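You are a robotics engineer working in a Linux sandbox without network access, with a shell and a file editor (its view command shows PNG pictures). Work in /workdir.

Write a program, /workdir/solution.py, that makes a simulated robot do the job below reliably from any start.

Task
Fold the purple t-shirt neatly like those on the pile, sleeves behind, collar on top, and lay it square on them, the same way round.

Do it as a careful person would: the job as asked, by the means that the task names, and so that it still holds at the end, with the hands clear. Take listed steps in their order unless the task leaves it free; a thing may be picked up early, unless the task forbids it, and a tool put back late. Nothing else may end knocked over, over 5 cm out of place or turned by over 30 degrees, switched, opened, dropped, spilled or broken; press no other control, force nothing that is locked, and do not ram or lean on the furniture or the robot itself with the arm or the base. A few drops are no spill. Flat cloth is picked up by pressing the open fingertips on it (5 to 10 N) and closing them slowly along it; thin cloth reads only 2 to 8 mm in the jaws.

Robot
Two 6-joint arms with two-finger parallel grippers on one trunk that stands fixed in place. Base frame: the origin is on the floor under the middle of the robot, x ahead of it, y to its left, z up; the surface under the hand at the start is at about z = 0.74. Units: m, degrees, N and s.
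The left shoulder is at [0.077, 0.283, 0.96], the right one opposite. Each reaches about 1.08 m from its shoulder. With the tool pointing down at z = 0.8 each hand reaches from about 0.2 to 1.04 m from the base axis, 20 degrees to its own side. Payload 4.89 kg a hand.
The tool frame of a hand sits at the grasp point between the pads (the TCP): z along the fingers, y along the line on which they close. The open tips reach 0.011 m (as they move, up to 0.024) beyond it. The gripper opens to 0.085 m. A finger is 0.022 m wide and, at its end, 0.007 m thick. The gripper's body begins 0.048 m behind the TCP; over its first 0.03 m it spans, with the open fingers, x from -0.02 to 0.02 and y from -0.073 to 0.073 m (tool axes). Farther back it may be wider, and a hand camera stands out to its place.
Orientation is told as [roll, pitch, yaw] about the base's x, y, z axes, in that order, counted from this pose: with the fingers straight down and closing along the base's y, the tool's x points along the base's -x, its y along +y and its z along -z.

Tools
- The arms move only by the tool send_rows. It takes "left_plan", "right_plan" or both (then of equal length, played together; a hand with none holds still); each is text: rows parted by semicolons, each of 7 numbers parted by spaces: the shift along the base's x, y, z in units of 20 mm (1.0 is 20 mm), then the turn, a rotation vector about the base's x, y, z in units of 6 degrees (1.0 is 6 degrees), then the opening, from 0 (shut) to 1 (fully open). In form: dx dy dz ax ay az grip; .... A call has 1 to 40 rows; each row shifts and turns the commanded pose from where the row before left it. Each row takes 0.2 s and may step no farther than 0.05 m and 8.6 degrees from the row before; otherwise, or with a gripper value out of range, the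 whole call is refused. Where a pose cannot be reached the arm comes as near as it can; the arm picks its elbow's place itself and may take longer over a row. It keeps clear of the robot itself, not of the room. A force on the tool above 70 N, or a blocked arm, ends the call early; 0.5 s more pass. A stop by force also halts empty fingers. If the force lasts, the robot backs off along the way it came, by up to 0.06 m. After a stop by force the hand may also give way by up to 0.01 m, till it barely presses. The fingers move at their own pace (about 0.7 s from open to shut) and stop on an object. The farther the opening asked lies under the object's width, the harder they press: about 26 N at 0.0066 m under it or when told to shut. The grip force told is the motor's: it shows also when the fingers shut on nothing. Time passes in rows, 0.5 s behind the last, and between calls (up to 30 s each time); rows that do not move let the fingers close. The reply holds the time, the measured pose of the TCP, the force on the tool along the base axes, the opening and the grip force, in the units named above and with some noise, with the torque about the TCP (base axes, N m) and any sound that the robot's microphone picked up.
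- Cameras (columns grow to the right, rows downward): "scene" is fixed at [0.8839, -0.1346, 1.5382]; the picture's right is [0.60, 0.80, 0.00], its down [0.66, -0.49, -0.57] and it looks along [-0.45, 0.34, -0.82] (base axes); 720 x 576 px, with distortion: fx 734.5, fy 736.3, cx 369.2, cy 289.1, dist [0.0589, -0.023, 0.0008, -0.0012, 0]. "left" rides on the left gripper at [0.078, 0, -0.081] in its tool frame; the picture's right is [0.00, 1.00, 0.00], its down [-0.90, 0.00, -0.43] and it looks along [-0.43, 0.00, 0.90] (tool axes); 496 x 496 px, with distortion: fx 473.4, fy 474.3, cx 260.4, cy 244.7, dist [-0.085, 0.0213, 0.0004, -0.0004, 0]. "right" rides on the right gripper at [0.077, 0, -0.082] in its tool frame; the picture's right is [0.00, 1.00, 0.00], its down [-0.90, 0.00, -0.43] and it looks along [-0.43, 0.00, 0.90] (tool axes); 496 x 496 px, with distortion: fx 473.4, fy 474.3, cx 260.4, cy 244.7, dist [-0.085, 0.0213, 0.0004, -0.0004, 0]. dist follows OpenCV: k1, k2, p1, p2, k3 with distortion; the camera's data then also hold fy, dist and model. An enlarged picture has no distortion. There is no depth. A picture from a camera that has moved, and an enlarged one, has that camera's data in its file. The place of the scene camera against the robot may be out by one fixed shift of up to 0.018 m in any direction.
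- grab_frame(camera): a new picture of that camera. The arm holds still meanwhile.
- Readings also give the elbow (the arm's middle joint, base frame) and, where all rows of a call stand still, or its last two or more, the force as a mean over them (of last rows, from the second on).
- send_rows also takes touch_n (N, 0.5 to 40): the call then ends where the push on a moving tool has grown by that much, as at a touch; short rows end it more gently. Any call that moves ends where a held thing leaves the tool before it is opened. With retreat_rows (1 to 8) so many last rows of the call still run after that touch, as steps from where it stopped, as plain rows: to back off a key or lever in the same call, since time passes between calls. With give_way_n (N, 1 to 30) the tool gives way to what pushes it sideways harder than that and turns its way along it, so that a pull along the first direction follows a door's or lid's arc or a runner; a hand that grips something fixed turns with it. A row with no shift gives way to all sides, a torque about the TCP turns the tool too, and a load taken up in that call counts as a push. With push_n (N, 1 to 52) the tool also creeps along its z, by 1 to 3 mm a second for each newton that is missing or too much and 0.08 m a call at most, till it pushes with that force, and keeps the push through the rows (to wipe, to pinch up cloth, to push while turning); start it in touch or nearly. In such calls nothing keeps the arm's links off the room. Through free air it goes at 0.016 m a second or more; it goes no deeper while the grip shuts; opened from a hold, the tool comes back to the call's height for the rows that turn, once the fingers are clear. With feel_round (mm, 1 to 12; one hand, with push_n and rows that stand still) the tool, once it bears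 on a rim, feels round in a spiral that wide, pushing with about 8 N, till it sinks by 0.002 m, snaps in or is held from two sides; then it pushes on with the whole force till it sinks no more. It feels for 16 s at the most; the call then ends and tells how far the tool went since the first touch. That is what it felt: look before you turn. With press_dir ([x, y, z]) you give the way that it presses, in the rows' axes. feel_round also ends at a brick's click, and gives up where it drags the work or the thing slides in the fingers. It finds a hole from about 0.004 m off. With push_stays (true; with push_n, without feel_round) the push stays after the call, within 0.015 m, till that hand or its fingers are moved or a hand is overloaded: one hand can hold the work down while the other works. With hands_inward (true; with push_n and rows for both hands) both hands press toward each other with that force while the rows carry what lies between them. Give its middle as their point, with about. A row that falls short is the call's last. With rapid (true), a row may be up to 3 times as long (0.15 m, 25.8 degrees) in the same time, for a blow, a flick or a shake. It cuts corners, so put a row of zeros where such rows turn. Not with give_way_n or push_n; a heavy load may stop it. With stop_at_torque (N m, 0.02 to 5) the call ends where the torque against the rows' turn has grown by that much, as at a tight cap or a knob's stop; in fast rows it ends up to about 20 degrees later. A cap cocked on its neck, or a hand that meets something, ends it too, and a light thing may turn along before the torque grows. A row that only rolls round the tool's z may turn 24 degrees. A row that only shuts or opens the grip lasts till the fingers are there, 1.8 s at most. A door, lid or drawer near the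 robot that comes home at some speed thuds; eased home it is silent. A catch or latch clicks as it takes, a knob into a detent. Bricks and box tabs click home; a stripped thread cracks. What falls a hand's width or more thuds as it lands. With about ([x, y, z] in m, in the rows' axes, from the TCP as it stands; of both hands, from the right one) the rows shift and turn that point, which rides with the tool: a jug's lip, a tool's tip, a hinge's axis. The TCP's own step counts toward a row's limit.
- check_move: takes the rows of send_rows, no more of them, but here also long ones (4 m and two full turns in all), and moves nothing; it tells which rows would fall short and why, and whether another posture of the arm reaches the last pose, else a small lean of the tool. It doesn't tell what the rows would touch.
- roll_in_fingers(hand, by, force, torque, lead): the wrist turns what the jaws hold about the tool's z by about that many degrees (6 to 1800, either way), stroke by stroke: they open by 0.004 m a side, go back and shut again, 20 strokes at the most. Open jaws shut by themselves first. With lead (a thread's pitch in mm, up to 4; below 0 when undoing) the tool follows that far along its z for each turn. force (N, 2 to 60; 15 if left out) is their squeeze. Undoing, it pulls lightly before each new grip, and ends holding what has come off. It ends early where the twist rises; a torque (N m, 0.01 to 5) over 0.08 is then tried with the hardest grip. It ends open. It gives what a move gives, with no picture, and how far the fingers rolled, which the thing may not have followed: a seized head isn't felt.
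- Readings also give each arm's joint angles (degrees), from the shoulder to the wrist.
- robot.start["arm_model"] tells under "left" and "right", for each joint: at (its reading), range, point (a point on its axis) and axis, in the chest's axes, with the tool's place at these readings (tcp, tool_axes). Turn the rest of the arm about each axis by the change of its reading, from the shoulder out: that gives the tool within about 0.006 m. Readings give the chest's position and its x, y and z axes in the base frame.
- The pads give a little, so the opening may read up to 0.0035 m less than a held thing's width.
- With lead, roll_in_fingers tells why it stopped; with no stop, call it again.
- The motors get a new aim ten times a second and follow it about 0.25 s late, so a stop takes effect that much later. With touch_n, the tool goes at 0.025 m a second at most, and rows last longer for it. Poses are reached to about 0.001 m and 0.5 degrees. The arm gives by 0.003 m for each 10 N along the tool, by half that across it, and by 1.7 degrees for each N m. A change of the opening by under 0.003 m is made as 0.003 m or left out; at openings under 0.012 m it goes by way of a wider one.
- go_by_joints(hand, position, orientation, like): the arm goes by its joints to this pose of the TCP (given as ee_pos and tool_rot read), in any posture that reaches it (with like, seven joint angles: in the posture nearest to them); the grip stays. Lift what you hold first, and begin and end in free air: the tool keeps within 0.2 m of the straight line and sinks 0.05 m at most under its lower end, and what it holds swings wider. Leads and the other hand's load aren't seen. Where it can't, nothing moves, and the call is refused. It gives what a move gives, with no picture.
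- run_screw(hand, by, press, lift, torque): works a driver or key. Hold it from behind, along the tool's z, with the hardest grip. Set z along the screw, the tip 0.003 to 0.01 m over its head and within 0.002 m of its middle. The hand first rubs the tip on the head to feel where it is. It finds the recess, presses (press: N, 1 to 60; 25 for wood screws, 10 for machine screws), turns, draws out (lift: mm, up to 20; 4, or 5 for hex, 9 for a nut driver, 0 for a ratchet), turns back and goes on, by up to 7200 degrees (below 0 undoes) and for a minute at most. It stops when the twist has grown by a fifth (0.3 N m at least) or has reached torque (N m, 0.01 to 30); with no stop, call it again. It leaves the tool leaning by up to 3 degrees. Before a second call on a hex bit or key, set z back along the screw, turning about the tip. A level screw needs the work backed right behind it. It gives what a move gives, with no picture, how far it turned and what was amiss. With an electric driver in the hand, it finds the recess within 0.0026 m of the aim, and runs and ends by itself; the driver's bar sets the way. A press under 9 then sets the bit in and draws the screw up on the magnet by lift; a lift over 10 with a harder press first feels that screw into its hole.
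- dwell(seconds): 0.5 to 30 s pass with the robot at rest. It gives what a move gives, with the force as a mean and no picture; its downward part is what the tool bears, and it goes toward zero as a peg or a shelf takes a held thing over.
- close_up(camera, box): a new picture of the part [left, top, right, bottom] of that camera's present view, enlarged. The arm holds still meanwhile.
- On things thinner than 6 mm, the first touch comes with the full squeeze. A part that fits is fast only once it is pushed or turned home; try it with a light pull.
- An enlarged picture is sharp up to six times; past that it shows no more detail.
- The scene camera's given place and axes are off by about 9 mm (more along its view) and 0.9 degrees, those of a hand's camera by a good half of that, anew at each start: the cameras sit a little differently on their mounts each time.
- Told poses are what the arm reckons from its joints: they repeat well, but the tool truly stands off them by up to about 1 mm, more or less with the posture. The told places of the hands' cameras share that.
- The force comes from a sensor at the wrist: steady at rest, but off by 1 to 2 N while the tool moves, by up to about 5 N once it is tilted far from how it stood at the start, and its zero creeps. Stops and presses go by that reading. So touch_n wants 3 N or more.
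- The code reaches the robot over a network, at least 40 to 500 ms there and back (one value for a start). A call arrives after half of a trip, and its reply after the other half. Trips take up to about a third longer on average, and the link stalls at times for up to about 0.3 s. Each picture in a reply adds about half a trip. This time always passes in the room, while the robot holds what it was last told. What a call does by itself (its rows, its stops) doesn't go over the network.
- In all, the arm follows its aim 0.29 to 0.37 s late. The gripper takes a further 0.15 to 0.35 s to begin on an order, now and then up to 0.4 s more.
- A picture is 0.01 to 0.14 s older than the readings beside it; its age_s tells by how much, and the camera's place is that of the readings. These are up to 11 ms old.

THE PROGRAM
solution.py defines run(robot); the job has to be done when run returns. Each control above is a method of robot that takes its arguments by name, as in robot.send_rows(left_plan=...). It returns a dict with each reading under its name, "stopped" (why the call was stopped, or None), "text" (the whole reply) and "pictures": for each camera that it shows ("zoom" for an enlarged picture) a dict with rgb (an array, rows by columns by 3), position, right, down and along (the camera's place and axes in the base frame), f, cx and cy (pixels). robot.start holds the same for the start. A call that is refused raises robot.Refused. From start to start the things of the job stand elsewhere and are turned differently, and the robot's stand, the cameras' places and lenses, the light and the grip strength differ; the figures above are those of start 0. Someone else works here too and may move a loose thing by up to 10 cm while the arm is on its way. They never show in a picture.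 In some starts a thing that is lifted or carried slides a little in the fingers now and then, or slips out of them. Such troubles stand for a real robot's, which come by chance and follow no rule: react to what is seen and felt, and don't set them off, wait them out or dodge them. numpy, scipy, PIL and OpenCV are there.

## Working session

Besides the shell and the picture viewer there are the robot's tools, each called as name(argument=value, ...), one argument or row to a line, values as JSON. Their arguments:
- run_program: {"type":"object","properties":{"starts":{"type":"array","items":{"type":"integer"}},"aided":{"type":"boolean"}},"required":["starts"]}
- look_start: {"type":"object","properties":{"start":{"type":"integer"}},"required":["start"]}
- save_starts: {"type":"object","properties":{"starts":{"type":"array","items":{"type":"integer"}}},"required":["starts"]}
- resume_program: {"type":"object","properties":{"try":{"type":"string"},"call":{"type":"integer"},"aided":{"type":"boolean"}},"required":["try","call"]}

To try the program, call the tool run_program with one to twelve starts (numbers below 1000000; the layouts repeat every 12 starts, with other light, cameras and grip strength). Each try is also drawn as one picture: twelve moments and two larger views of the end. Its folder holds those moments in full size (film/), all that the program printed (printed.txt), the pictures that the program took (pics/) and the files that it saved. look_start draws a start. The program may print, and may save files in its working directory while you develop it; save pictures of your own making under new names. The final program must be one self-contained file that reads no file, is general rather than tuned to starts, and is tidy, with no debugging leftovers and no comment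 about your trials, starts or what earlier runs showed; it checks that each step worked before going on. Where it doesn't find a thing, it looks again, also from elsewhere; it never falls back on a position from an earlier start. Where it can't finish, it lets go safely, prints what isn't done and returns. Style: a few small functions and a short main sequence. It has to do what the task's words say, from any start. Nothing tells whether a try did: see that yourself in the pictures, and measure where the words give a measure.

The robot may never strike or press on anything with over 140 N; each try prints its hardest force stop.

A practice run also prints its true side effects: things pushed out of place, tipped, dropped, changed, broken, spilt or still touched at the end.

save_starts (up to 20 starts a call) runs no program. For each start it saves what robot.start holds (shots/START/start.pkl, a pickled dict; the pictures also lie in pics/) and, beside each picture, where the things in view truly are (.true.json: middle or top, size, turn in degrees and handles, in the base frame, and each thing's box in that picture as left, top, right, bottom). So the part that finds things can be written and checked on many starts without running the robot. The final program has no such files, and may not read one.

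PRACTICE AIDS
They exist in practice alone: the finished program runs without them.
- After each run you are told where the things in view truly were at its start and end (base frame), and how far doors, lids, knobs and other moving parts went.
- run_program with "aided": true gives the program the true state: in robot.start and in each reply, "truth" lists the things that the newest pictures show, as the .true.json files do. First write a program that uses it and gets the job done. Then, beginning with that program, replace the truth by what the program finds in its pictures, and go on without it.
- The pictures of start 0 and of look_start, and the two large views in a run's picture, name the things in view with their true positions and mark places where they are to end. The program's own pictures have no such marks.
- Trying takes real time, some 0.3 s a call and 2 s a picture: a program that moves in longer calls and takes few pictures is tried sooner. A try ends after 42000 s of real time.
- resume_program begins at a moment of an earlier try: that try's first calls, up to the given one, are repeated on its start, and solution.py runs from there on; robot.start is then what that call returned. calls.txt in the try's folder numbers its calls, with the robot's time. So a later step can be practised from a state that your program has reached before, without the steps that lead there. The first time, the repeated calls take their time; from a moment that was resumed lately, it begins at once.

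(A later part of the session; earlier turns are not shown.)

```bash
cd /workdir/dev; cat p2_vision.py
```

```text
# ------------------------------------------------------------------ cameras

CELL = 0.001                        # maps of the table: rows run along x, columns along y
ORIGIN = np.array([0.1, -1.15])
MAP_SHAPE = (1150, 1950)

View = namedtuple("View", "rgb seen purple")


def places(cells):
    return ORIGIN + CELL * np.asarray(cells, float)


def cells(points):
    return np.clip(np.round((np.asarray(points) - ORIGIN) / CELL).astype(int), 0, np.array(MAP_SHAPE) - 1)


def grown(mask, margin):
    return cv2.distanceTransform(np.uint8(~mask), cv2.DIST_L2, 3) <= margin / CELL


def filled(polygon):
    return cv2.fillPoly(np.zeros(MAP_SHAPE, np.uint8), [np.int32(cells(polygon)[:, ::-1])], 1) > 0


def axes(picture):
    return np.array([picture["right"], picture["down"], picture["along"]])


def lens(picture):
    matrix = [[picture["f"], 0, picture["cx"]], [0, picture["fy"], picture["cy"]], [0, 0, 1]]
    return np.array(matrix), np.asarray(picture["dist"], float)


def corrected(picture, error):
    """The picture with its camera shifted and turned in its own axes."""
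    right, down, along = Rotation.from_rotvec(error[3:]).as_matrix() @ axes(picture)
    return dict(picture, position=picture["position"] + error[:3] @ axes(picture), right=right, down=down, along=along)


def finger_mask(picture, hand_pose, width):
    """The pixels that the fingers leave free."""
    free = np.zeros(picture["rgb"].shape[:2], np.uint8)
    free[2:-2, 2:-2] = 255
    tip = TIPS + 0.003 - 0.013 * (width / STROKE) ** 2
    for side in (-1, 1):
        box = [(x, side * (width / 2 + y), -z) for x in (-0.014, 0.014)
               for y, z in ((-0.003, tip), (0.014, tip), (-0.003, -0.03), (0.05, -0.02))]
        rays = (turn_of(hand_pose).apply(box) + tcp_of(hand_pose) - picture["position"]) @ axes(picture).T
        pixels = (rays / rays[:, 2:]) @ lens(picture)[0][:2].T
        cv2.fillConvexPoly(free, cv2.convexHull(np.int32(pixels)), 0)
    return free


def top_view(picture, height):
    """The picture as a map of the level plane at this height."""
    to_ray = axes(picture) @ np.column_stack([(0, CELL, 0), (CELL, 0, 0), np.append(ORIGIN, height) - picture["position"]])
    u, v = cv2.initUndistortRectifyMap(*lens(picture), None, np.linalg.inv(to_ray), MAP_SHAPE[::-1], cv2.CV_32FC1)
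    red, green, blue = cv2.split(np.log(cv2.GaussianBlur(np.float32(picture["rgb"]), (0, 0), 0.8) + 6))
    magenta = red + blue - 2 * green
    magenta -= np.percentile(magenta[(picture["free"] > 0) & (green >= np.percentile(green[picture["free"] > 0], 70))], 30)
    purple = np.float32((magenta > 0.2) & (blue > red - 0.25))
    seen = cv2.remap(picture["free"], u, v, cv2.INTER_LINEAR) == 255
    return View(cv2.remap(picture["rgb"], u, v, cv2.INTER_CUBIC), seen, seen & (cv2.remap(purple, u, v, cv2.INTER_LINEAR) > 0.5))


def mosaic(pictures, height):
    """One map from several pictures; the earlier ones count where they overlap."""
    rgb, seen, purple = top_view(pictures[0], height)
    for picture in pictures[1:]:
        view = top_view(picture, height)
        new, shared = view.seen & ~seen, view.seen & seen
        gain = (rgb[shared].sum() + 1) / (view.rgb[shared].sum() + 1)
        rgb[new], seen[new], purple[new] = np.minimum(view.rgb[new] * gain, 255), True, view.purple[new]
    return View(rgb, seen, purple)


def features(picture):
    grey = cv2.GaussianBlur(cv2.cvtColor(picture["rgb"], cv2.COLOR_RGB2GRAY), (0, 0), 0.7)
    sift = cv2.SIFT_create(1500, contrastThreshold=0.02, enable_precise_upscale=True)
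    keys, descriptors = sift.detectAndCompute(cv2.createCLAHE(3, (4, 4)).apply(grey), picture["free"])
    rays = cv2.undistortPoints(np.array([[key.pt] for key in keys]), *lens(picture))[:, 0]
    return np.column_stack([rays, np.ones(len(rays))]), descriptors


def crossing(a, b, rays_a, rays_b):
    """By how much matched rays of two pictures miss each other, where, and how far off."""
    da, db, base = rays_a @ axes(a), rays_b @ axes(b), b["position"] - a["position"]
    normal = np.cross(da, db)
    size = np.linalg.norm(normal, axis=1)
    along_a, along_b = (np.sum(np.cross(base, d) * normal, axis=1) / size ** 2 for d in (db, da))
    return normal @ base / size, a["position"] + da * along_a[:, None], np.hypot(along_a, along_b)


def mounting_error(pictures):
    """The correction of a hand camera that makes its pictures agree, and how many matches bear it out."""
    found, pairs = [features(picture) for picture in pictures], []
    for i, j in itertools.combinations(range(len(pictures)), 2):
        matches = [(a.queryIdx, a.trainIdx) for a, b in cv2.BFMatcher().knnMatch(found[i][1], found[j][1], 2)
                   if a.distance < 0.8 * b.distance]
        if matches:
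            rays_a, rays_b = (found[k][0][index] for k, index in zip((i, j), np.transpose(matches)))
            miss, point, distance = crossing(pictures[i], pictures[j], rays_a, rays_b)
            good = (abs(miss) < 0.025) & (abs(point[:, 2] - TABLE - 0.03) < 0.09)
            pairs.append((i, j, rays_a[good], rays_b[good], pictures[i]["f"] / distance[good]))
    spread = np.repeat([0.004, 0.008], 3)

    def misses(x):
        moved = [corrected(picture, x * spread) for picture in pictures]
        return np.concatenate([crossing(moved[i], moved[j], a, b)[0] * scale for i, j, a, b, scale in pairs] + [x / 2])

    fit = least_squares(misses, least_squares(misses, np.zeros(6), loss="soft_l1").x, loss="cauchy", f_scale=0.5)
    return fit.x * spread, np.sum(abs(fit.fun) < 1)


# ------------------------------------------------------------------ shapes on the table

class Frame(namedtuple("Frame", "origin axis")):
    """Coordinates on the table: along a shirt toward its collar, and to the left of that."""

    def world(self, local):
        return self.origin + np.asarray(local) @ [self.axis, left_of(self.axis)]

    def local(self, world):
        return (np.asarray(world) - self.origin) @ np.transpose([self.axis, left_of(self.axis)])


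class Pile(namedtuple("Pile", "frame length width")):
    def outline(self):
        return self.frame.world(np.array([(-1, -1), (-1, 1), (1, 1), (1, -1)]) * (self.length / 2, self.width / 2))


def blobs(mask, least):
    """The connected parts of a mask with at least this area, the largest first."""
    _, labels, stats, _ = cv2.connectedComponentsWithStats(np.uint8(mask))
    areas = stats[:, cv2.CC_STAT_AREA] * CELL ** 2
    return [labels == i for i in np.argsort(-areas) if i and areas[i] >= least]


def solid(mask):
    """The mask without specks and holes."""
    mask = cv2.morphologyEx(np.uint8(mask), cv2.MORPH_OPEN, np.ones((3, 3), np.uint8))
    outlines = cv2.findContours(mask, cv2.RETR_EXTERNAL, cv2.CHAIN_APPROX_NONE)[0]
    return cv2.drawContours(np.zeros_like(mask), [c for c in outlines if len(c) > 150], -1, 1, -1) > 0


def points_of(mask):
    return places(np.argwhere(mask))


def outline(mask):
    """The rim of a blob, counterclockwise, a point every 2 mm."""
    rim = max(cv2.findContours(np.uint8(mask), cv2.RETR_EXTERNAL, cv2.CHAIN_APPROX_NONE)[0], key=len)
    rim = gaussian_filter1d(places(rim[:, 0, ::-1]), 2, axis=0, mode="wrap")
    rim = rim if cv2.contourArea(np.float32(rim), oriented=True) > 0 else rim[::-1]
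    run = np.append(0, np.cumsum(np.linalg.norm(np.diff(rim, axis=0), axis=1)))
    return np.column_stack([np.interp(np.arange(0, run[-1], 0.002), run, c) for c in rim.T])


def flowers(view, region):
    """The orange centres of the prints within a region."""
    red, green, blue = cv2.split(np.float32(view.rgb) + 6)
    orange = region & (red > 2 * blue) & (green > 1.4 * blue)
    return [points_of(blob).mean(axis=0) for blob in blobs(orange, 0.00008)]


def print_on(view, cloth):
    """The white print on a piece of cloth."""
    _, green, blue = cv2.split(cv2.GaussianBlur(np.float32(view.rgb), (0, 0), 1.5) + 6)
    return (green / blue > 1.13 * np.median((green / blue)[cloth & view.purple])) & ~grown(~cloth, 0.006)


def box_around(points, axis, swing):
    """The tightest box around points whose length lies within `swing` degrees of `axis`."""
    best = None
    for angle in bearing(axis) + np.arange(-swing, swing + 0.1, 0.5):
        low, high = np.percentile(Frame(np.zeros(2), heading(angle)).local(points), [0.5, 99.5], axis=0)
        if best is None or np.prod(high - low) < best[0]:
            best = np.prod(high - low), Frame(Frame(np.zeros(2), heading(angle)).world((low + high) / 2), heading(angle)), high - low
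    return best[1], *best[2]


def chests(view, cloth):
    """A frame at each flower on the cloth, pointing away from the writing under it."""
    for flower in flowers(view, cloth):
        light = points_of(print_on(view, cloth & grown(filled([flower]), 0.12))) - flower
        script = light[abs(np.linalg.norm(light, axis=1) - 0.072) < 0.022]
        if len(script) >= 50:
            yield Frame(flower, -unit(script.mean(axis=0)))


def read_folded(cloth, frame):
    """The folded shirt around a chest's frame, as a Pile, and how well it fills its box."""
    points = points_of(cloth)[::7]
    for margin in (0.02, 0.008):
        local = frame.local(points)
        near = (abs(local[:, 0] - 0.03) < 0.115 + margin) & (abs(local[:, 1]) < 0.095 + margin)
        box, length, width = box_around(points[near], frame.axis, 12)
        frame = frame._replace(axis=box.axis)
    return Pile(box, length, width), near.sum() * 7 * CELL ** 2 / (length * width)


def table_edge(view, start, direction):
    """How far the table goes from a point, along the base's x or y: to the first sharp straight edge."""
    level = np.log(cv2.GaussianBlur(np.float32(view.rgb).mean(axis=2), (0, 0), 1.5) + 6)
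    level[~view.seen | grown(view.purple, 0.02)] = np.nan
    run = np.arange(0, 0.9, 0.002)
    grid = np.stack(np.meshgrid(run, np.arange(-0.2, 0.2, 0.004), indexing="ij"), axis=-1)
    rows, columns = np.moveaxis(cells(Frame(start, np.asarray(direction, float)).world(grid)), -1, 0)
    steps = level[rows[:-5], columns[:-5]] - level[rows[5:], columns[5:]]
    for distance, step, seen in zip(run, steps, view.seen[rows, columns]):
        step = step[~np.isnan(step)]
        if seen.mean() < 0.1 or len(step) > 20 and np.median(step) > 0.3:
            break
    return distance + 0.005


# ------------------------------------------------------------------ reading the loose shirt

LENGTH, HALF_WIDTH = 0.43, 0.155
HALF_SHAPE = [(0, HALF_WIDTH), (0.255, HALF_WIDTH), (0.25, 0.19), (0.335, 0.23), (0.39, 0.118), (LENGTH, 0.05), (0.415, 0.02)]
SHAPE = np.array(HALF_SHAPE + [(a, -b) for a, b in reversed(HALF_SHAPE)])
SAMPLES = points_of(filled(SHAPE + (0.5, 0)))[::37] - (0.5, 0)

Corner = namedtuple("Corner", "index place inward angle")
Lie = namedtuple("Lie", "frame hem span bluntness fit")


def bends(rim, reach):
    """The inner angle at each point of a rim, between those that many points away, and the way that halves it."""
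    back, ahead = (bearing((np.roll(rim, shift, axis=0) - rim).T) for shift in (reach, -reach))
    angle = (back - ahead) % 360
    return angle, heading(ahead + angle / 2).T


def corners(rim):
    """The convex corners of a rim."""
    angle, inward = bends(rim, 14)
    sharpest = np.min([np.roll(angle, shift) for shift in range(-12, 13)], axis=0)
    return [Corner(i, rim[i], inward[i], angle[i]) for i in np.flatnonzero((angle == sharpest) & (angle < 152))]


def stitching(view, rim):
    """For each point of a rim, how clearly a thin dark line runs beside it as on a hem."""
    grey = np.log(np.float32(view.rgb).mean(axis=2) + 6)
    along = np.roll(rim, -5, axis=0) - np.roll(rim, 5, axis=0)
    inward = left_of(along.T).T / np.linalg.norm(along, axis=1)[:, None]
    depths = np.arange(0.005, 0.0285, 0.001)
    rows, columns = np.moveaxis(np.float32((rim[:, None] + depths[:, None] * inward[:, None] - ORIGIN) / CELL), -1, 0)
    band = gaussian_filter1d(cv2.remap(grey, columns, rows, cv2.INTER_LINEAR), 4, axis=0, mode="wrap")
    dips = np.minimum(band[:, :-8], band[:, 8:]) - band[:, 4:-4]
    return np.clip(dips[:, 2:-3].max(axis=1) / 0.05, 0, 1)


def stitched_edge(view, rim):
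    """The two corners between which a crumpled shirt shows a straight piece of hem, if it does."""
    stitches, found = stitching(view, rim), []
    for a, b in itertools.permutations(corners(rim), 2):
        count, span = (b.index - a.index) % len(rim), np.linalg.norm(a.place - b.place)
        if 0.18 < span < 0.34 and count * 0.002 < 1.1 * span:
            found.append((np.roll(stitches, -a.index)[:count].mean(), [a, b]))
    score, pair = max(found, key=lambda item: item[0], default=(0, None))
    return pair if score > 0.68 else None


def best_fit(shirt, centre, axis):
    """The frame along this axis in which the flat shape agrees best with the shirt, and their overlap."""
    shifts = itertools.product(np.linspace(-0.03, 0.03, 5), np.linspace(-0.015, 0.015, 3))
    frames = [Frame(Frame(centre, axis).world(shift - SAMPLES.mean(axis=0)), axis) for shift in shifts]
    shared = [shirt[tuple(cells(frame.world(SAMPLES)).T)].sum() for frame in frames]
    return frames[np.argmax(shared)], max(shared) / (np.count_nonzero(shirt) / 37 + len(SAMPLES) - max(shared))


def read_lie(view, shirt):
    """How the shirt lies, judged by its outline and the hem's stitching; None while it is too crumpled."""
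    rim, centre = outline(shirt), points_of(shirt).mean(axis=0)
    stitches, found = stitching(view, rim), []
    frames, fits = zip(*(best_fit(shirt, centre, heading(angle)) for angle in range(0, 360, 5)))
    for frame, fit, peak in zip(frames, fits, maximum_filter1d(fits, 9, mode="wrap")):
        a, b = (np.argmax(frame.local(rim) @ (-1, 0.8 * side)) for side in (1, -1))
        span = np.linalg.norm(rim[a] - rim[b])
        if fit == peak > 0.6 and 0.17 < span < 0.34:
            score = fit + 0.35 * np.roll(stitches, -a)[:(b - a) % len(rim)].mean()
            found.append((score, Lie(frame, rim[[a, b]], span, bends(rim, 25)[0][[a, b]].max(), fit)))
    score, lie = max(found, key=lambda item: item[0], default=(0, None))
    return lie if score > 0.87 else None
```

```bash
cd /workdir/dev; cat p3_task.py
```

```text
# ------------------------------------------------------------------ looking

PARK = {hand: pose((0.42, 0.42 * SIDE[hand]), 1.13, 0, 1) for hand in HANDS}


def view_pose(hand, target, height, back, yaw):
    """The pose from which a hand's camera looks at a place on the table."""
    target = np.append(target, TABLE)
    eye = target + np.append(-back * heading(yaw), height)
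    while True:
        sight = target - eye
        tilt = np.degrees(np.arctan(sight[:2] / -sight[2])) - 25.5 * heading(yaw)
        p = pose(eye, eye[2], yaw, 1, tilt)
        p[:3] -= turn_of(p).apply((-0.078, 0, 0.081 + TIPS))
        if arm_span(hand, p) < REACH:
            return p
        eye = eye + 0.01 * unit(SHOULDER[hand] + (0.2, 0, 0.3) - eye)


class Cameras:
    """Takes pictures with the hand cameras, corrected for the way they sit on their mounts."""

    def __init__(self, arms):
        self.arms, self.error = arms, dict.fromkeys(HANDS, np.zeros(6))

    def grab(self, hand):
        picture = self.arms.robot.grab_frame(camera=hand)["pictures"][hand]
        free = finger_mask(picture, self.arms.at(hand), self.arms.readings[hand + "_gripper_width"])
        return corrected(dict(picture, free=free), self.error[hand])

    def look(self, target, hand=None, height=0.6, back=0.1, yaw=0):
        hand = hand or ("left" if target[1] > -0.08 else "right")
        poses = dict(PARK, **{hand: view_pose(hand, target, height, back, yaw)})
        if hand == "left" and target[1] < -0.08:
            poses["right"] = pose((0.42, target[1] - 0.36), 1.13, 0, 1)
        self.arms.move({name: [p] for name, p in poses.items()})
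        return self.grab(hand)

    def calibrate(self, target):
        for hand in HANDS:
            views = ((0.58, 0.05, 0), (0.36, 0.1, 55), (0.33, 0.22, 0), (0.36, 0.1, -55), (0.33, 0, 0))
            error, support = mounting_error([self.look(target, hand, *view) for view in views])
            if support > 60:
                self.error[hand] = self.error[hand] + error

    def survey(self, pictures, height, ignore=None):
        """A map from these pictures and from more of wherever purple cloth runs out of sight."""
        pictures = list(pictures)
        for _ in range(4):
            view = mosaic(pictures, height)
            cloth = solid(view.purple if ignore is None else view.purple & ~ignore)
            cut = blobs(cloth & grown(~view.seen, 0.004), 0.00003)
            if not cut:
                break
            pictures.append(self.look(points_of(cut[0]).mean(axis=0)))
        return mosaic(pictures, height)


class Table:
    """Knows where the pile and the free work space are, and finds the loose shirt."""

    def __init__(self, cameras):
        self.cameras, self.pile, self.pile_top, self.loaded = cameras, None, TABLE + 0.03, False
        pictures = []
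        for targets in ([(0.58, 0.28), (0.58, -0.28)], [(0.8, 0.1), (0.6, 0.55), (0.75, -0.5)]):
            pictures += [cameras.look(target, height=0.68, back=0.16) for target in targets]
            view = cameras.survey(pictures, self.pile_top)
            self.pile = self.pile_in(view)
            shirt = self.shirt_in(view) if self.pile else None
            if shirt is not None:
                break
        else:
            raise Mishap("the loose shirt and the pile were not both found")
        self.shirt_place = points_of(shirt).mean(axis=0)
        cameras.calibrate(self.shirt_place)
        self.pile_top = self.top_of_pile()[1] or self.pile_top
        self.find_pile()
        view = mosaic([cameras.look(target, height=0.68, back=0.16) for target in [(0.55, 0.28), (0.55, -0.1)]], TABLE)
        self.near = self.shirt_place[0] - table_edge(view, self.shirt_place, (-1, 0))
        self.left = self.shirt_place[1] + table_edge(view, self.shirt_place, (0, 1))
        note("table", self.pile, self.pile_top, self.near, self.left, self.site())

    @staticmethod
    def pile_in(view):
        cloth = solid(view.purple)
        found = [read_folded(cloth, chest) for chest in chests(view, cloth)]
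        pile, fill = max(found, key=lambda item: item[1], default=(None, 0))
        return pile if fill > 0.9 else None

    def pile_mask(self, margin):
        return grown(filled(self.pile.outline()), margin)

    def shirt_in(self, view):
        return next(iter(blobs(solid(view.purple & ~self.pile_mask(0.025)), 0.012)), None)

    def top_of_pile(self):
        """Place and height of the topmost flower at the pile, from two sights of it, and the picture from above."""
        pictures = [self.cameras.look(self.pile.frame.origin, "right", 0.45, back) for back in (0.22, 0.02)]
        views = [top_view(picture, self.pile_top) for picture in pictures]
        marks = [flowers(view, self.pile_mask(0.08) & solid(view.purple)) for view in views]
        if not all(marks):
            return None, None, pictures[1]
        slopes = [(mark[0] - picture["position"][:2]) / (picture["position"][2] - self.pile_top)
                  for mark, picture in zip(marks, pictures)]
        rise = (marks[0][0] - marks[1][0]) @ (slopes[0] - slopes[1]) / np.sum((slopes[0] - slopes[1]) ** 2)
        return marks[1][0] - rise * slopes[1], self.pile_top + rise, pictures[1]

    def find_pile(self):
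        """Measure the pile where it is now."""
        for height in (0.45, 0.65):
            picture = self.cameras.look(self.pile.frame.origin, "right", height, 0.02)
            pile = self.pile_in(top_view(picture, self.pile_top - 0.003))
            if pile:
                self.pile = pile
                return
        raise Mishap("the pile is not to be seen")

    def site(self):
        """Where the hem is to lie when the shirt is spread beside the pile, its collar toward the robot."""
        x = np.clip(0.82, self.near + 0.475, self.near + 0.57)
        rim = points_of(self.pile_mask(0.05))
        clear = np.max(rim[:, 1] + np.where(rim[:, 0] < x - 0.23, 0.22, HALF_WIDTH))
        return np.array([x, max(clear, min(max(0.04, x - 0.78), self.left - 0.24))])

    def run(self, angle=0):
        """The way along which the shirt is draped: straight ahead to the site, or across the free space."""
        x, y = self.site()
        if angle:
            x, y = max(x, 0.82), min(y, self.left - 0.42)
        back, right = {0: (0.46, 0), 58: (0.435, 0.19), 72: (0.335, 0.23)}[angle]
        return Frame(np.array([x - back, y - right]), heading(angle))

    def find_shirt(self, height=0.005):
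        """A map and the shirt's mask in it, which is None if the shirt has been laid on the pile."""
        for target in (self.shirt_place, self.site() + (-0.25, 0.15), self.site() + (-0.25, -0.3), self.pile.frame.origin):
            view = self.cameras.survey([self.cameras.look(target)], TABLE + height, self.pile_mask(0.045))
            shirt = self.shirt_in(view)
            if shirt is not None:
                self.shirt_place = points_of(shirt).mean(axis=0)
                return view, shirt
        if self.loaded:
            return view, None
        raise Mishap("the shirt is out of sight")


# ------------------------------------------------------------------ handling cloth

OPENING = 0.038     # with which the fingertips are set on thin cloth
HANG = TABLE + 0.45

Grasp = namedtuple("Grasp", "pose sweep")


def grasp_at(hand, xy, yaw, opening=OPENING):
    """Fingertips on the table, leaning and turned as far as the reach needs, but so that both stay level."""
    for turn in sorted(range(-60, 61, 10), key=abs):
        for tilt in sorted(range(-36, 37, 2), key=abs):
            p = pose(xy, TABLE + 0.011 * abs(np.sin(np.radians(tilt))), yaw + turn, opening / STROKE, tilt * heading(yaw + turn))
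            if arm_span(hand, raised(p, 0.03)) < REACH:
                return Grasp(p, np.zeros(3))
    raise Mishap("the cloth is out of reach")


def edge_grasp(hand, edge, inward, about_yaw, bite=0.021, opening=OPENING, slant=0):
    """One finger stays on the cloth, `bite` from its edge; the other sweeps the edge up against it."""
    yaw = about_yaw + (bearing(inward) - about_yaw) % 180 - 90
    half, rise = opening / 2 * heading(slant)
    p = grasp_at(hand, edge + (bite - half) * inward, yaw, opening).pose
    p[4:6] += slant * inward
    return Grasp(raised(p, rise), np.append((half - 0.004) * inward, -rise))


def closing(start, sweep, steps):
    """Poses that wait for the push and then shut the jaws; the hand follows late and sinks on, as the jaws lag."""
    poses = []
    for row in range(2 - steps, steps + 5):
        shut, moved = np.clip(row / steps, 0, 1), max(0, (row - 1) / steps)
        poses.append(start + [*min(moved, 1) * sweep[:2], moved * sweep[2], 0.8 * (row % 2), 0, 0, -shut * start[6]])
    return poses


def pinch(arms, grasps, push=7):
    """Press the open fingertips on the cloth and close them slowly along it; a hand that misses bites deeper."""
    arms.move({hand: [raised(grasp.pose, 0.06)] for hand, grasp in grasps.items()})
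    steps = 7 + round(max(-grasp.sweep[2] for grasp in grasps.values()) / 0.0022)
    for deeper in (0, 0.5):
        arms.move({hand: [raised(shifted(grasp.pose, deeper * grasp.sweep[:2]), z) for z in (0.03, 0.007)]
                   for hand, grasp in grasps.items()})
        arms.move({hand: closing(arms.at(hand), grasp.sweep, steps) for hand, grasp in grasps.items()}, push_n=push)
        grasps = {hand: grasp for hand, grasp in grasps.items() if not arms.holds(hand)}
        if not grasps:
            return
        note("missed", list(grasps))
        arms.move({hand: [gripping(raised(arms.at(hand), 0.03), grasp.pose[6])] for hand, grasp in grasps.items()})
    raise Mishap("the fingers did not catch the cloth")


def can_follow(arms, grasps, paths):
    return arms.can({hand: [raised(grasp.pose, 0.06), grasp.pose] + paths[hand] for hand, grasp in grasps.items()})


def check_hold(arms, hands):
    if not all(arms.holds(hand) for hand in hands):
        raise Mishap("the cloth has slipped from the fingers")


def let_go(arms, wipes):
    """Open the hands and wipe the edges that stood in their jaws down flat, along the given ways."""
    check_hold(arms, wipes)
    paths = {}
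    for hand, wipe in wipes.items():
        opened = shifted(gripping(arms.at(hand), 0.3), 0.011 * unit(wipe))
        wiped = shifted(opened, wipe)
        paths[hand] = [opened, opened, wiped, raised(wiped, 0.02), raised(wiped, 0.04)]
    arms.move(paths, 0.022)
    with suppress(Mishap):
        arms.move({hand: [raised(arms.at(hand), 0.12)] for hand in wipes})


def open_and_park(arms):
    """Open the hands and take them away, the farther one first, since the other may be under its arm."""
    arms.move({hand: [gripping(raised(arms.at(hand), z), 0.5) for z in (0, 0, 0.02)] for hand in HANDS})
    for hand in sorted(HANDS, key=lambda hand: -arms.at(hand)[0]):
        with suppress(Mishap):
            arms.move({hand: [raised(arms.at(hand), max(0, 0.95 - arms.at(hand)[2])), PARK[hand]]})


def put_down(arms, table):
    """Lay down on the free space whatever hangs from the hands, and take them clear."""
    held = [hand for hand in HANDS if arms.holds(hand) and arms.at(hand)[2] > TABLE + 0.04]
    places, paths = [arms.at(hand)[:2] for hand in held], {}
    for hand in held:
        here, across = arms.at(hand), SIDE[hand] * np.linalg.norm(places[0] - places[-1]) / 2
        yaw = here[3] - hand_line(places) if len(held) == 2 else 0
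        paths[hand] = [raised(here, max(0, HANG - 0.1 - here[2]))]
        paths[hand] += [pose(table.site() + (along, across), z, yaw, 0) for along, z in ((-0.4, HANG), (-0.04, TABLE + 0.03))]
        table.shirt_place = table.site() - (0.22, 0)
    with suppress(Mishap):
        if len(held) == 1:
            free, = set(HANDS) - set(held)
            arms.move({free: [gripping(raised(arms.at(free), z), 0.5) for z in (0, 0.04)] + [PARK[free]]})
        if held:
            arms.move(paths)
    with suppress(Mishap):
        open_and_park(arms)


# ------------------------------------------------------------------ spreading

Hold = namedtuple("Hold", "kind places run flips")


def hand_line(places):
    """By how much the line from the right hand's place to the left one's is turned from the base's y."""
    return (bearing(places[0] - places[1]) + 90) % 360 - 180


def drape_plan(hold, width=None):
    """The grasps of a hold, and the hands' paths from there: six poses up to where the shirt hangs, three down."""
    run, yaw, gap = hold.run, hand_line(hold.places), np.linalg.norm(hold.places[0] - hold.places[1])
    turn = -90 * np.copysign(1, yaw + bearing(run.axis)) if hold.flips else 0
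    end = 0.46 + 0.085 * run.axis[1]    # across the table there is room to drag tucked corners out
    stations = [(*run.world((along, 0)), z, bearing(run.axis), width or min(gap, 0.38) - 0.015)
                for along, z in ((0.12, HANG), (0, HANG - 0.015), (0.4, TABLE + 0.036), (end, TABLE + 0.011))]
    stations[:1] = np.linspace((*np.mean(hold.places, axis=0), TABLE + 0.1, yaw, gap - 0.005), stations[0], 6)
    grasps = {hand: edge_grasp(hand, place - 0.011 * heading(yaw), heading(yaw), yaw + turn) if hold.flips else grasp_at(hand, place, yaw)
              for hand, place in zip(HANDS, hold.places)}
    return grasps, {hand: [pose((x, y) + SIDE[hand] * apart / 2 * heading(angle + 90), z, angle + turn, 0)
                           for x, y, z, angle, apart in stations] for hand in HANDS}


def can_take(arms, table, hold):
    """Whether the hands can pinch the places of a hold and go through with it."""
    on_table = all(x > table.near + 0.012 and y < table.left - 0.012 for x, y in hold.places)
    if on_table and abs(hand_line(hold.places)) < 130 and np.linalg.norm(hold.places[0] - hold.places[1]) > 0.16:
        with suppress(Mishap):
            return can_follow(arms, *drape_plan(hold))
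    return False


def lay_out(arms, table, hold):
    """Lift the shirt by two places, stretch it between the hands and drape it along a run on the table."""
    grasps, paths = drape_plan(hold)
    pinch(arms, grasps)
    arms.move({hand: path[:6] for hand, path in paths.items()})
    arms.move({hand: path[5:6] for hand, path in drape_plan(hold, 0.4)[1].items()}, touch_n=3)
    check_hold(arms, HANDS)
    width = np.linalg.norm(arms.at("left")[:2] - arms.at("right")[:2]) - 0.002
    arms.move({hand: path[6:] for hand, path in drape_plan(hold, width)[1].items()})
    let_go(arms, {hand: hold.run.world((0.03, 0) if hold.flips else (0.005, 0.03 * SIDE[hand])) - hold.run.origin for hand in HANDS})
    table.shirt_place = np.mean([path[-1][:2] for path in paths.values()], axis=0) - 0.2 * hold.run.axis


def face_up(view, shirt):
    return np.sum(shirt & ~view.purple & ~grown(~shirt, 0.01)) * CELL ** 2 > 0.0008


def in_order(places):
    """Two places in the order of the hands that are to take them."""
    return sorted(places, key=lambda place: -bearing(place + (0.6, 0)))


def shoulder_holds(table, rim, chest, tolerance):
< truncated lines 306-322 >
...be."""
    rim, up = outline(shirt), face_up(view, shirt)
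    found = [hold for chest in chests(view, shirt) for hold in shoulder_holds(table, rim, chest, 0.03)]
    if lie:
        hem = lie.hem + [0.011 * (lie.frame.axis - side * left_of(lie.frame.axis)) for side in (1, -1)]
        chest = Frame(lie.frame.world((0.29, 0)), lie.frame.axis)
        found = [Hold("hem", hem[::1 if up else -1], table.run(), up)] + found + shoulder_holds(table, rim, chest, 0.1)
    elif edge := stitched_edge(view, rim):
        ends = [tip.place + 0.016 * tip.inward for tip in edge]
        found += [Hold("edge", ends[::1 if flips else -1], table.run(), flips) for flips in (up, not up)]
    return [hold for hold in found if not last or hold.kind != last.kind] + tip_holds(table, rim, last)


def drag_out(arms, table, place, level):
    """Lift the shirt with one hand and drape it on the free space."""
    hand = "left" if place[1] > 0.05 else "right"
    open_and_park(arms)
    grasp = grasp_at(hand, place, 0)
    pinch(arms, {hand: grasp._replace(pose=raised(grasp.pose, level - TABLE))})
    arms.move({hand: [raised(arms.at(hand), 0.1)]})
    put_down(arms, table)


def lies_flat(view, shirt, lie):
    """Whether the shirt lies open on its face, at full length, with its collar toward the robot."""
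    length = np.ptp(lie.frame.local(outline(shirt))[:, 0])
    is_open = lie.fit > 0.87 and lie.span > 0.265 and lie.bluntness < 116 and length > 0.424
    return is_open and lie.frame.axis[0] < -0.96 and not face_up(view, shirt)


def spread(arms, table):
    """Drape the shirt until it lies flat; returns its frame and mask."""
    last, failures = None, 0
    for attempt in range(ROUNDS):
        view, shirt = table.find_shirt()
        try:
            if shirt is None:
                note("offpile", attempt)
                drag_out(arms, table, table.pile.frame.world((0.07 - 0.05 * (failures % 3), 0)), table.pile_top + 0.02)
                continue
            lie = read_lie(view, shirt)
            if lie and lies_flat(view, shirt, lie):
                note("spread", attempt, lie, view, shirt, None)
                table.loaded = False
                return shirt_frame(shirt, lie.frame), shirt
            holds = (hold for hold in holds_on(table, view, shirt, lie, last) if can_take(arms, table, hold))
            hold = next(itertools.islice(holds, failures // 2, None), None)
            note("spread", attempt, lie, view, shirt, hold or "drag")
            if hold:
                lay_out(arms, table, hold)
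            else:
                inner = points_of(shirt & ~grown(~shirt, 0.018))
                drag_out(arms, table, inner[np.argmin(np.linalg.norm(inner - table.site() + (0.25, 0), axis=1))], TABLE + 0.01)
            last, failures = hold, 0
        except Mishap as mishap:
            note("mishap", mishap)
            put_down(arms, table)
            failures += 1
    raise Mishap("the shirt did not come to lie flat")


# ------------------------------------------------------------------ folding

def collar_of(shirt, frame):
    """The middle between the collar's two tips or, if they don't both show, that of the shirt's top."""
    points = frame.local(points_of(shirt))
    top = points[points[:, 0] > points[:, 0].max() - 0.03]
    tips = [tip for tip in frame.local([corner.place for corner in corners(outline(shirt))]) if tip[0] > top[:, 0].min() - 0.01]
    middles = [(a + b) / 2 for a, b in itertools.combinations(tips, 2) if 0.08 < abs(a[1] - b[1]) < 0.12]
    return frame.world(max(middles, key=lambda middle: middle[0], default=top.mean(axis=0)))


def shirt_frame(shirt, frame):
    """The frame from the middle of the hem through the middles of the body and the collar."""
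    points = points_of(shirt)[::3]
    waist = points[abs(frame.local(points)[:, 0] - 0.11) < 0.08].mean(axis=0)
    frame = Frame(waist, unit(collar_of(shirt, frame) - waist))
    return Frame(frame.world((np.percentile(frame.local(points)[:, 0], 0.6), 0)), frame.axis)


def edge_at(local, across, share):
    """Where cloth ends along the shirt (share near 0: the hem's end, near 100: the collar's) at a place across it."""
    along = local[abs(local[:, 1] - across) < 0.011, 0]
    if len(along) < 100:
        raise Mishap("the shirt is folded too narrow")
    return np.percentile(along, share)


def arch(start, goal):
    """Poses that carry cloth from a pose over to a point, in a low arch."""
    way = np.concatenate([goal - start[:3], np.zeros(4)])
    return [raised(gripping(start, 0) + way * (1 - np.cos(turn)) / 2, 0.36 * np.linalg.norm(way[:2]) * np.sin(turn))
            for turn in np.linspace(0, np.pi, 11)[1:]]


def turn_over(arms, grasps, goals):
    """Pinch the cloth, carry it over to the goals and wipe it down there."""
    pinch(arms, grasps)
    arms.move({hand: arch(arms.at(hand), goal) for hand, goal in goals.items()})
    let_go(arms, dict.fromkeys(HANDS, 0.03 * unit(goals["right"][:2] - grasps["right"].pose[:2])))


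def side_plan(frame, edges, side, half_width):
    """The grasps on one side's edge, and the goals that mirror them in the crease."""
    if side > 0:
        slant, short, height = (0, 0), (0.008, 0.02), (0.016, 0.016)
    else:   # the second sleeve comes to lie on the first, and the left arm passes over the right one
        slant, short, height = (10, 0), (0.02, 0.036), (0.016, 0.034)
    grasps, goals = {}, {}
    for i, (hand, (along, across)) in enumerate(zip(HANDS, edges)):
        grasps[hand] = edge_grasp(hand, frame.world((along, side * across)), -side * left_of(frame.axis), 0, slant=slant[i])
        goals[hand] = np.append(frame.world((along, side * (2 * half_width - across + short[i]))), TABLE + height[i])
    lean = np.clip(1.5 * grasps["left"].pose[4], 0, 34)     # keeps the right wrist under the left forearm
    grasps["right"].pose[[2, 4]] += 0.011 * heading(lean)[1], lean
    return grasps, goals


def fold_side(arms, frame, shirt, side, half_width):
    """Fold one side onto the back: the left hand takes the hem's corner, the right one the sleeve, as far out as it can."""
    rim = frame.local(outline(shirt)) * (1, side)
    corner = rim[np.argmax(np.where(abs(rim[:, 0] - 0.018) < 0.004, rim[:, 1], -1))]
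    along, across = rim[np.argmax(rim @ (0.15, 1))]
    for farthest in (0.25, 0.2, 0.17):
        grasps, goals = side_plan(frame, [corner, (along - 0.012, min(across, farthest))], side, half_width)
        if can_follow(arms, grasps, {hand: arch(grasps[hand].pose, goals[hand]) for hand in HANDS}):
            note("side", side, corner, np.array([along - 0.012, min(across, farthest)]), goals["left"][:2], goals["right"][:2], frame)
            return turn_over(arms, grasps, goals)
    raise Mishap("the hands cannot both reach the shirt's side")


def fold_hem(arms, frame, shirt, length):
    """Fold the lower half onto the back of the upper one."""
    local = frame.local(points_of(shirt))
    top = np.percentile(local[:, 0], 99.9)
    low, high = (np.percentile(local[abs(local[:, 0] - top + below) < 0.02, 1], [99, 1]).mean() for below in (0.39, 0.07))
    across = {hand: -0.068 * SIDE[hand] for hand in HANDS}
    hem = {hand: edge_at(local, low + across[hand], 0.7) for hand in HANDS}
    grasps = {hand: edge_grasp(hand, frame.world((hem[hand], low + across[hand])), frame.axis, -90 * SIDE[hand]) for hand in HANDS}
    along = 2 * (top - length) - (hem["left"] + hem["right"]) / 2 - 0.035
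    goals = {hand: np.append(frame.world((along, high + across[hand])), TABLE + 0.022) for hand in HANDS}
    note("hem", top, low, high, hem, goals, frame)
    turn_over(arms, grasps, goals)


def measure(shirt, frame, lengths, widths):
    """The box around the folded shirt, which has to be of about these sizes and to fill it."""
    box, length, width = box_around(points_of(shirt)[::5], frame.axis, 16)
    fill = shirt.sum() * CELL ** 2 / (length * width)
    note("measure", np.round([length, width, fill, bearing(box.axis)], 3), box.local(collar_of(shirt, box)).round(3))
    if not (lengths[0] < length < lengths[1] and widths[0] < width < widths[1] and fill > 0.9):
        raise Mishap("a fold is not neat")
    return Pile(box, length, width)


def fold(arms, table, frame, shirt):
    """Fold the sides in and the hem up; returns the folded shirt's box and mask."""
    length, width = table.pile.length + 0.027, table.pile.width + 0.001
    for side in (1, -1):
        fold_side(arms, frame, shirt, side, width / 2)
        shirt = table.find_shirt(0.008)[1]
    strip = measure(shirt, frame, (0.39, 0.46), (width - 0.02, width + 0.028))
    fold_hem(arms, strip.frame, shirt, length)
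    shirt = table.find_shirt(0.012)[1]
    return measure(shirt, strip.frame, (length - 0.03, length + 0.012), (width - 0.016, width + 0.03)), shirt


# ------------------------------------------------------------------ stacking

def carry_plan(hand, table, folded, shirt, slant, trail):
    """A hand's grasp through all layers at a shoulder, and its path up and onto the pile."""
    box, pile = folded.frame, table.pile.frame
    across = SIDE[hand] * (folded.width / 2 - 0.019)
    edge = edge_at(box.local(points_of(shirt)), -across, 99)
    bite = np.clip(edge - folded.length / 2 + 0.076, 0.048, 0.062)
    hang = edge - bite + folded.length / 2
    lean = leaned(hand, pose(pile.world((hang - folded.length / 2, across)), table.pile_top + 0.03, 0, 0))[4:6] @ left_of(pile.axis)
    turn = 90 * SIDE[hand] * (1 if abs(lean) > 20 else -1)
    grasp = edge_grasp(hand, box.world((edge, -across)), -box.axis, turn, bite, (bite + 0.012) / heading(slant)[0], slant)
    grasp.pose[[2, 4, 5]] += 0.011 * abs(heading(lean)[1]), *-lean * left_of(box.axis)
    up = [(0.3 * hang, 0.5 * hang), (0.55 * hang, hang + 0.01), (0.7 * hang, hang + 0.085)]
    down = [(-0.02, hang + 0.05, 1), (-0.02, hang, 1), (0.03, hang - 0.02, 1), (0.5 * hang + 0.01, 0.65 * hang + 0.01, 0.5),
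            (0.8 * hang + 0.005, 0.3 * hang + 0.015, 0), (hang + 0.008, 0.03, 0)]
    path = [pose(box.world((edge - bite - along, -across)), TABLE + z, grasp.pose[3], 0, -lean * left_of(box.axis)) for along, z in up]
    path += [pose(pile.world((along - folded.length / 2 - 0.007, across - 0.001)), table.pile_top + z, bearing(pile.axis) + turn, 0,
                  lean * left_of(pile.axis) - share * trail * pile.axis) for along, z, share in down]
    return grasp, path


def carry_plans(arms, table, folded, shirt):
    """The grasps and paths of both hands, with the fingers slanted as far as the robot's own body lets them."""
    for slant, trail in itertools.product((26, 20), (0, 32, 42)):
        plans = zip(*(carry_plan(hand, table, folded, shirt, slant, trail) for hand in HANDS))
        grasps, paths = (dict(zip(HANDS, part)) for part in plans)
        if can_follow(arms, grasps, paths):
            note("stack", (slant, trail), grasps)
            return grasps, paths
    raise Mishap("the hands cannot both reach the pile")


def all_layers_held(arms, table, box):
    """With the collar's end lifted, both jaws have to be filled, and no camera on the outside may see a layer left lying."""
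    for hand in HANDS:
        cloth = Frame(arms.at(hand)[:2], box.axis).local(points_of(top_view(table.cameras.grab(hand), TABLE).purple))
        left_lying = np.sum((abs(cloth[:, 0] - 0.07) < 0.038) & (abs(cloth[:, 1]) < 0.18)) * CELL ** 2
        outside = SIDE[hand] * arms.at(hand)[3] < 0
        note("layers", hand, round(left_lying * 1e6), arms.readings[hand + "_gripper_width"] * 1000)
        if outside and left_lying > 0.0002 or arms.readings[hand + "_gripper_width"] < 0.003:
            return False
    return True


def lift(arms, table, folded, shirt):
    """Take up the collar's end with all its layers, else put it back and try again; returns the hands' paths from there."""
    for _ in range(3):
        grasps, paths = carry_plans(arms, table, folded, shirt)
        pinch(arms, grasps, push=10)
        arms.move({hand: path[:1] for hand, path in paths.items()})
        note("lift")
        if all_layers_held(arms, table, folded.frame):
            return {hand: path[1:] for hand, path in paths.items()}
        arms.move({hand: [pose(grasp.pose[:2] + grasp.sweep[:2] + 0.008 * folded.frame.axis, TABLE + 0.025, grasp.pose[3], 0, paths[hand][0][4:6])]
                   for hand, grasp in grasps.items()}, 0.025)
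        let_go(arms, dict.fromkeys(HANDS, 0.07 * folded.frame.axis))
        note("back")
        shirt = table.find_shirt(0.012)[1]
        folded = measure(shirt, folded.frame, (folded.length - 0.02, folded.length + 0.02), (folded.width - 0.015, folded.width + 0.015))
    raise Mishap("the fingers did not take all layers")


def stack(arms, table, folded, shirt):
    """Lift the folded shirt by its shoulders, which turns it face up, and drape it on the pile."""
    table.find_pile()
    paths = lift(arms, table, folded, shirt)
    table.loaded = True
    arms.move({hand: path[:3] for hand, path in paths.items()})
    check_hold(arms, HANDS)
    note("over")
    arms.move({hand: path[3:] for hand, path in paths.items()}, 0.025)
    let_go(arms, dict.fromkeys(HANDS, 0.07 * table.pile.frame.axis))


def check_stack(table):
    """The shirt has to lie flat on the pile with its print up and in place, and within the pile's outline."""
    note("done")
    flower, top, picture = table.top_of_pile()
    if flower is None:
        raise Mishap("the shirt does not show its front on the pile")
    pile = table.pile
    cloth = max(blobs(solid(top_view(picture, table.pile_top + 0.02).purple), 0.001), key=lambda blob: np.sum(blob & table.pile_mask(0)))
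    local, (along, across) = pile.frame.local(points_of(cloth)), pile.frame.local(flower)
    note("final", np.round([along, across, top - table.pile_top], 3), local.min(axis=0).round(3), local.max(axis=0).round(3))
    if not (abs(along + 0.029) < 0.018 and abs(across) < 0.025 and 0.012 < top - table.pile_top < 0.048):
        raise Mishap("the shirt does not lie smooth and square on the pile")
    if np.any(abs(local).max(axis=0) > (pile.length / 2 + 0.03, pile.width / 2 + 0.026)):
        raise Mishap("the shirt hangs over the edge of the pile")


def fold_onto_pile(arms, table):
    """Do the job, and begin it anew from wherever the shirt lies if a step fails."""
    for tries_left in reversed(range(TRIES)):
        try:
            frame, shirt = spread(arms, table)
            folded, shirt = fold(arms, table, frame, shirt)
            stack(arms, table, folded, shirt)
            return check_stack(table)
        except Mishap as mishap:
            note("mishap", mishap)
            put_down(arms, table)
            if not tries_left:
                raise


def run(robot):
    arms = Arms(robot)
    try:
        fold_onto_pile(arms, Table(Cameras(arms)))
    except Mishap as mishap:
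        print(f"Not done: the shirt does not lie neatly folded on the pile ({mishap}).")
    with suppress(Mishap):
        open_and_park(arms)
```

```bash
cd /workdir/dev; sed -n 304,324p p3_task.py; cat hooks.py var6.py; tail -5 ../solution.py
```

```text
def shoulder_holds(table, rim, chest, tolerance):
    """Holds on the shoulders, if the rim runs near enough to where the chest's frame puts them."""
    distances = np.linalg.norm(rim - chest.world([[(0.11, 0.11)], [(0.11, -0.11)]]), axis=2)
    places = in_order(rim[distances.argmin(axis=1)] - 0.022 * chest.axis)
    return [Hold("shoulders", places, table.run(angle), False) for angle in (72, 0) if distances.min(axis=1).max() < tolerance]


def tip_holds(table, rim, last):
    """Holds on two sharp corners far apart, other than the two that were let go last."""
    pairs = [pair for pair in itertools.combinations(corners(rim), 2) if np.linalg.norm(pair[0].place - pair[1].place) < 0.38
             and not (last and all(last.run.local(tip.place)[0] > 0.4 for tip in pair))]
    pairs.sort(key=lambda pair: 0.001 * (pair[0].angle + pair[1].angle) - np.linalg.norm(pair[0].place - pair[1].place))
    return [Hold("tips", in_order([tip.place + 0.021 * tip.inward for tip in pair]), table.run(angle), False)
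            for pair in pairs for angle in (58, 0)]


def holds_on(table, view, shirt, lie, last):
    """Ways to lift the shirt, the most useful first, and of another kind than the last hold where that can be."""
    rim, up = outline(shirt), face_up(view, shirt)
    found = [hold for chest in chests(view, shirt) for hold in shoulder_holds(table, rim, chest, 0.03)]


# ---- dev hooks
import re, os, json, time, traceback
K = int(os.getcwd().split("start")[-1]) if "start" in os.getcwd() else 0
LOG = open("log.txt", "a")
STAGE, PREFIX = ["init"], [""]
def note(*a):
    if a[0] == "spread":
        _, n, lie, view, shirt, hold = a
        a = ("spread", n, "[%s%s]" % ("%.3f %.3f %.3f %d" % (lie.fit, lie.span, np.ptp(lie.frame.local(outline(shirt))[:, 0]), bearing(lie.frame.axis)) if lie else "-", " UP" * bool(face_up(view, shirt))),
             "flat" if hold is None else hold if hold == "drag" else hold.kind + str(round(bearing(hold.run.axis))) + "F" * bool(hold.flips), hold)
    if a[0] not in ("measure", "final", "layers"): STAGE[0] = PREFIX[0] + str(a[0]) + (str(a[1]) if len(a) > 1 and isinstance(a[1], int) else "")
    print("##", re.sub(r"(\.\d{3})\d+", r"\1", " ".join(" ".join(str(x) for x in a).split())).replace("array", "").replace("np.float64", ""), file=LOG, flush=True)
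class Spy:
    def __init__(s, robot):
        s.robot, s.start, s.n, s.t0, s.Refused = robot, robot.start, 0, time.time(), robot.Refused
        s.truth = None; s.st = dict(robot.start)
    def __getattr__(s, name):
        def call(**kw):
            r = getattr(s.robot, name)(**kw); s.n += 1
            if name == "check_move":
                if "fall short" in r["text"]: print(f"[{s.n} check]", re.findall(r"\(row [^;]*", r["text"]), file=LOG, flush=True)
                return r
            s.st.update(r); st = s.st
            if name == "grab_frame":
                cam = kw["camera"]; pic = r["pictures"][cam]; tag = f"v{s.n:03d}_{STAGE[0]}_{cam}"
                t = [t for t in (r.get("truth") or []) if t.get("name") == "purple t-shirt"]
                extra = {"truth": r.get("truth")}
                if cam != "scene":
                    extra.update(hand_pose=ARMS[0].at(cam).tolist(), width=st[cam + "_gripper_width"], error=CAMS[0].error[cam].tolist())
                cv2.imwrite(tag + ".png", pic["rgb"][:, :, ::-1])
                json.dump({**{k: (v.tolist() if hasattr(v, "tolist") else v) for k, v in pic.items() if k != "rgb"}, **extra}, open(tag + ".json", "w"))
                print(f"[{s.n} {tag}]", t and {k: t[0].get(k) for k in ("own_corners", "neck", "lies_open", "top_z")}, file=LOG, flush=True)
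            else:
                n = len((kw.get("left_plan") or kw.get("right_plan") or "").split(";"))
                print(f"[{s.n} {name[:4]}{n} t={st['clock']} real={time.time()-s.t0:.0f}]", *[f"{h[0]}: {np.round(st[h+'_ee_pos'],3).tolist()} {np.round(st[h+'_tool_rot']).astype(int).tolist()} F={st[h+'_wrist_force']} w={st[h+'_gripper_width']}" for h in HANDS if h + "_plan" in kw], r.get("stopped") or "", file=LOG, flush=True)
            return r
        return call
ARMS, CAMS, TABLES = [], [], []
_t = Table.__init__
def _ti(self, c): TABLES.append(self); _t(self, c)
Table.__init__ = _ti
_a, _c, _run = Arms.__init__, Cameras.__init__, run
def _ai(self, robot): _a(self, robot); ARMS.append(self)
def _ci(self, arms): _c(self, arms); CAMS.append(self)
Arms.__init__, Cameras.__init__ = _ai, _ci
def run(robot):
    try:
        _run(Spy(robot))
    except Exception:
        traceback.print_exc(file=LOG); LOG.flush(); print(traceback.format_exc()[-300:])


TRIES, ROUNDS = 1, 8
_note = note
def note(*a):
    _note(*a)
    if a[0] in ("over", "missed"):
        for cam in HANDS: ARMS[0].robot.grab_frame(camera=cam)
_job = fold_onto_pile
def fold_onto_pile(arms, table):
    with suppress(Mishap):
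        _job(arms, table)
    if table.loaded:
        table.cameras.look(table.pile.frame.origin, "right", 0.27, 0.18, 70)
    PREFIX[0] = "re"
    spread(arms, table)
    frame = Frame(table.site() + (0.017, 0), unit((-1, -0.03)))
    for side in (1, -1):
        for e in ((0.305, 0.23), (0.305, 0.2), (0.305, 0.17), (0.25, 0.2)):
            grasps, goals = side_plan(frame, [(0.017, 0.145), e], side, 0.09)
            note("sd", side, e, grasps["left"].pose[3:6].round(), grasps["right"].pose[3:6].round(), can_follow(arms, grasps, {h: arch(grasps[h].pose, goals[h]) for h in HANDS}))
```

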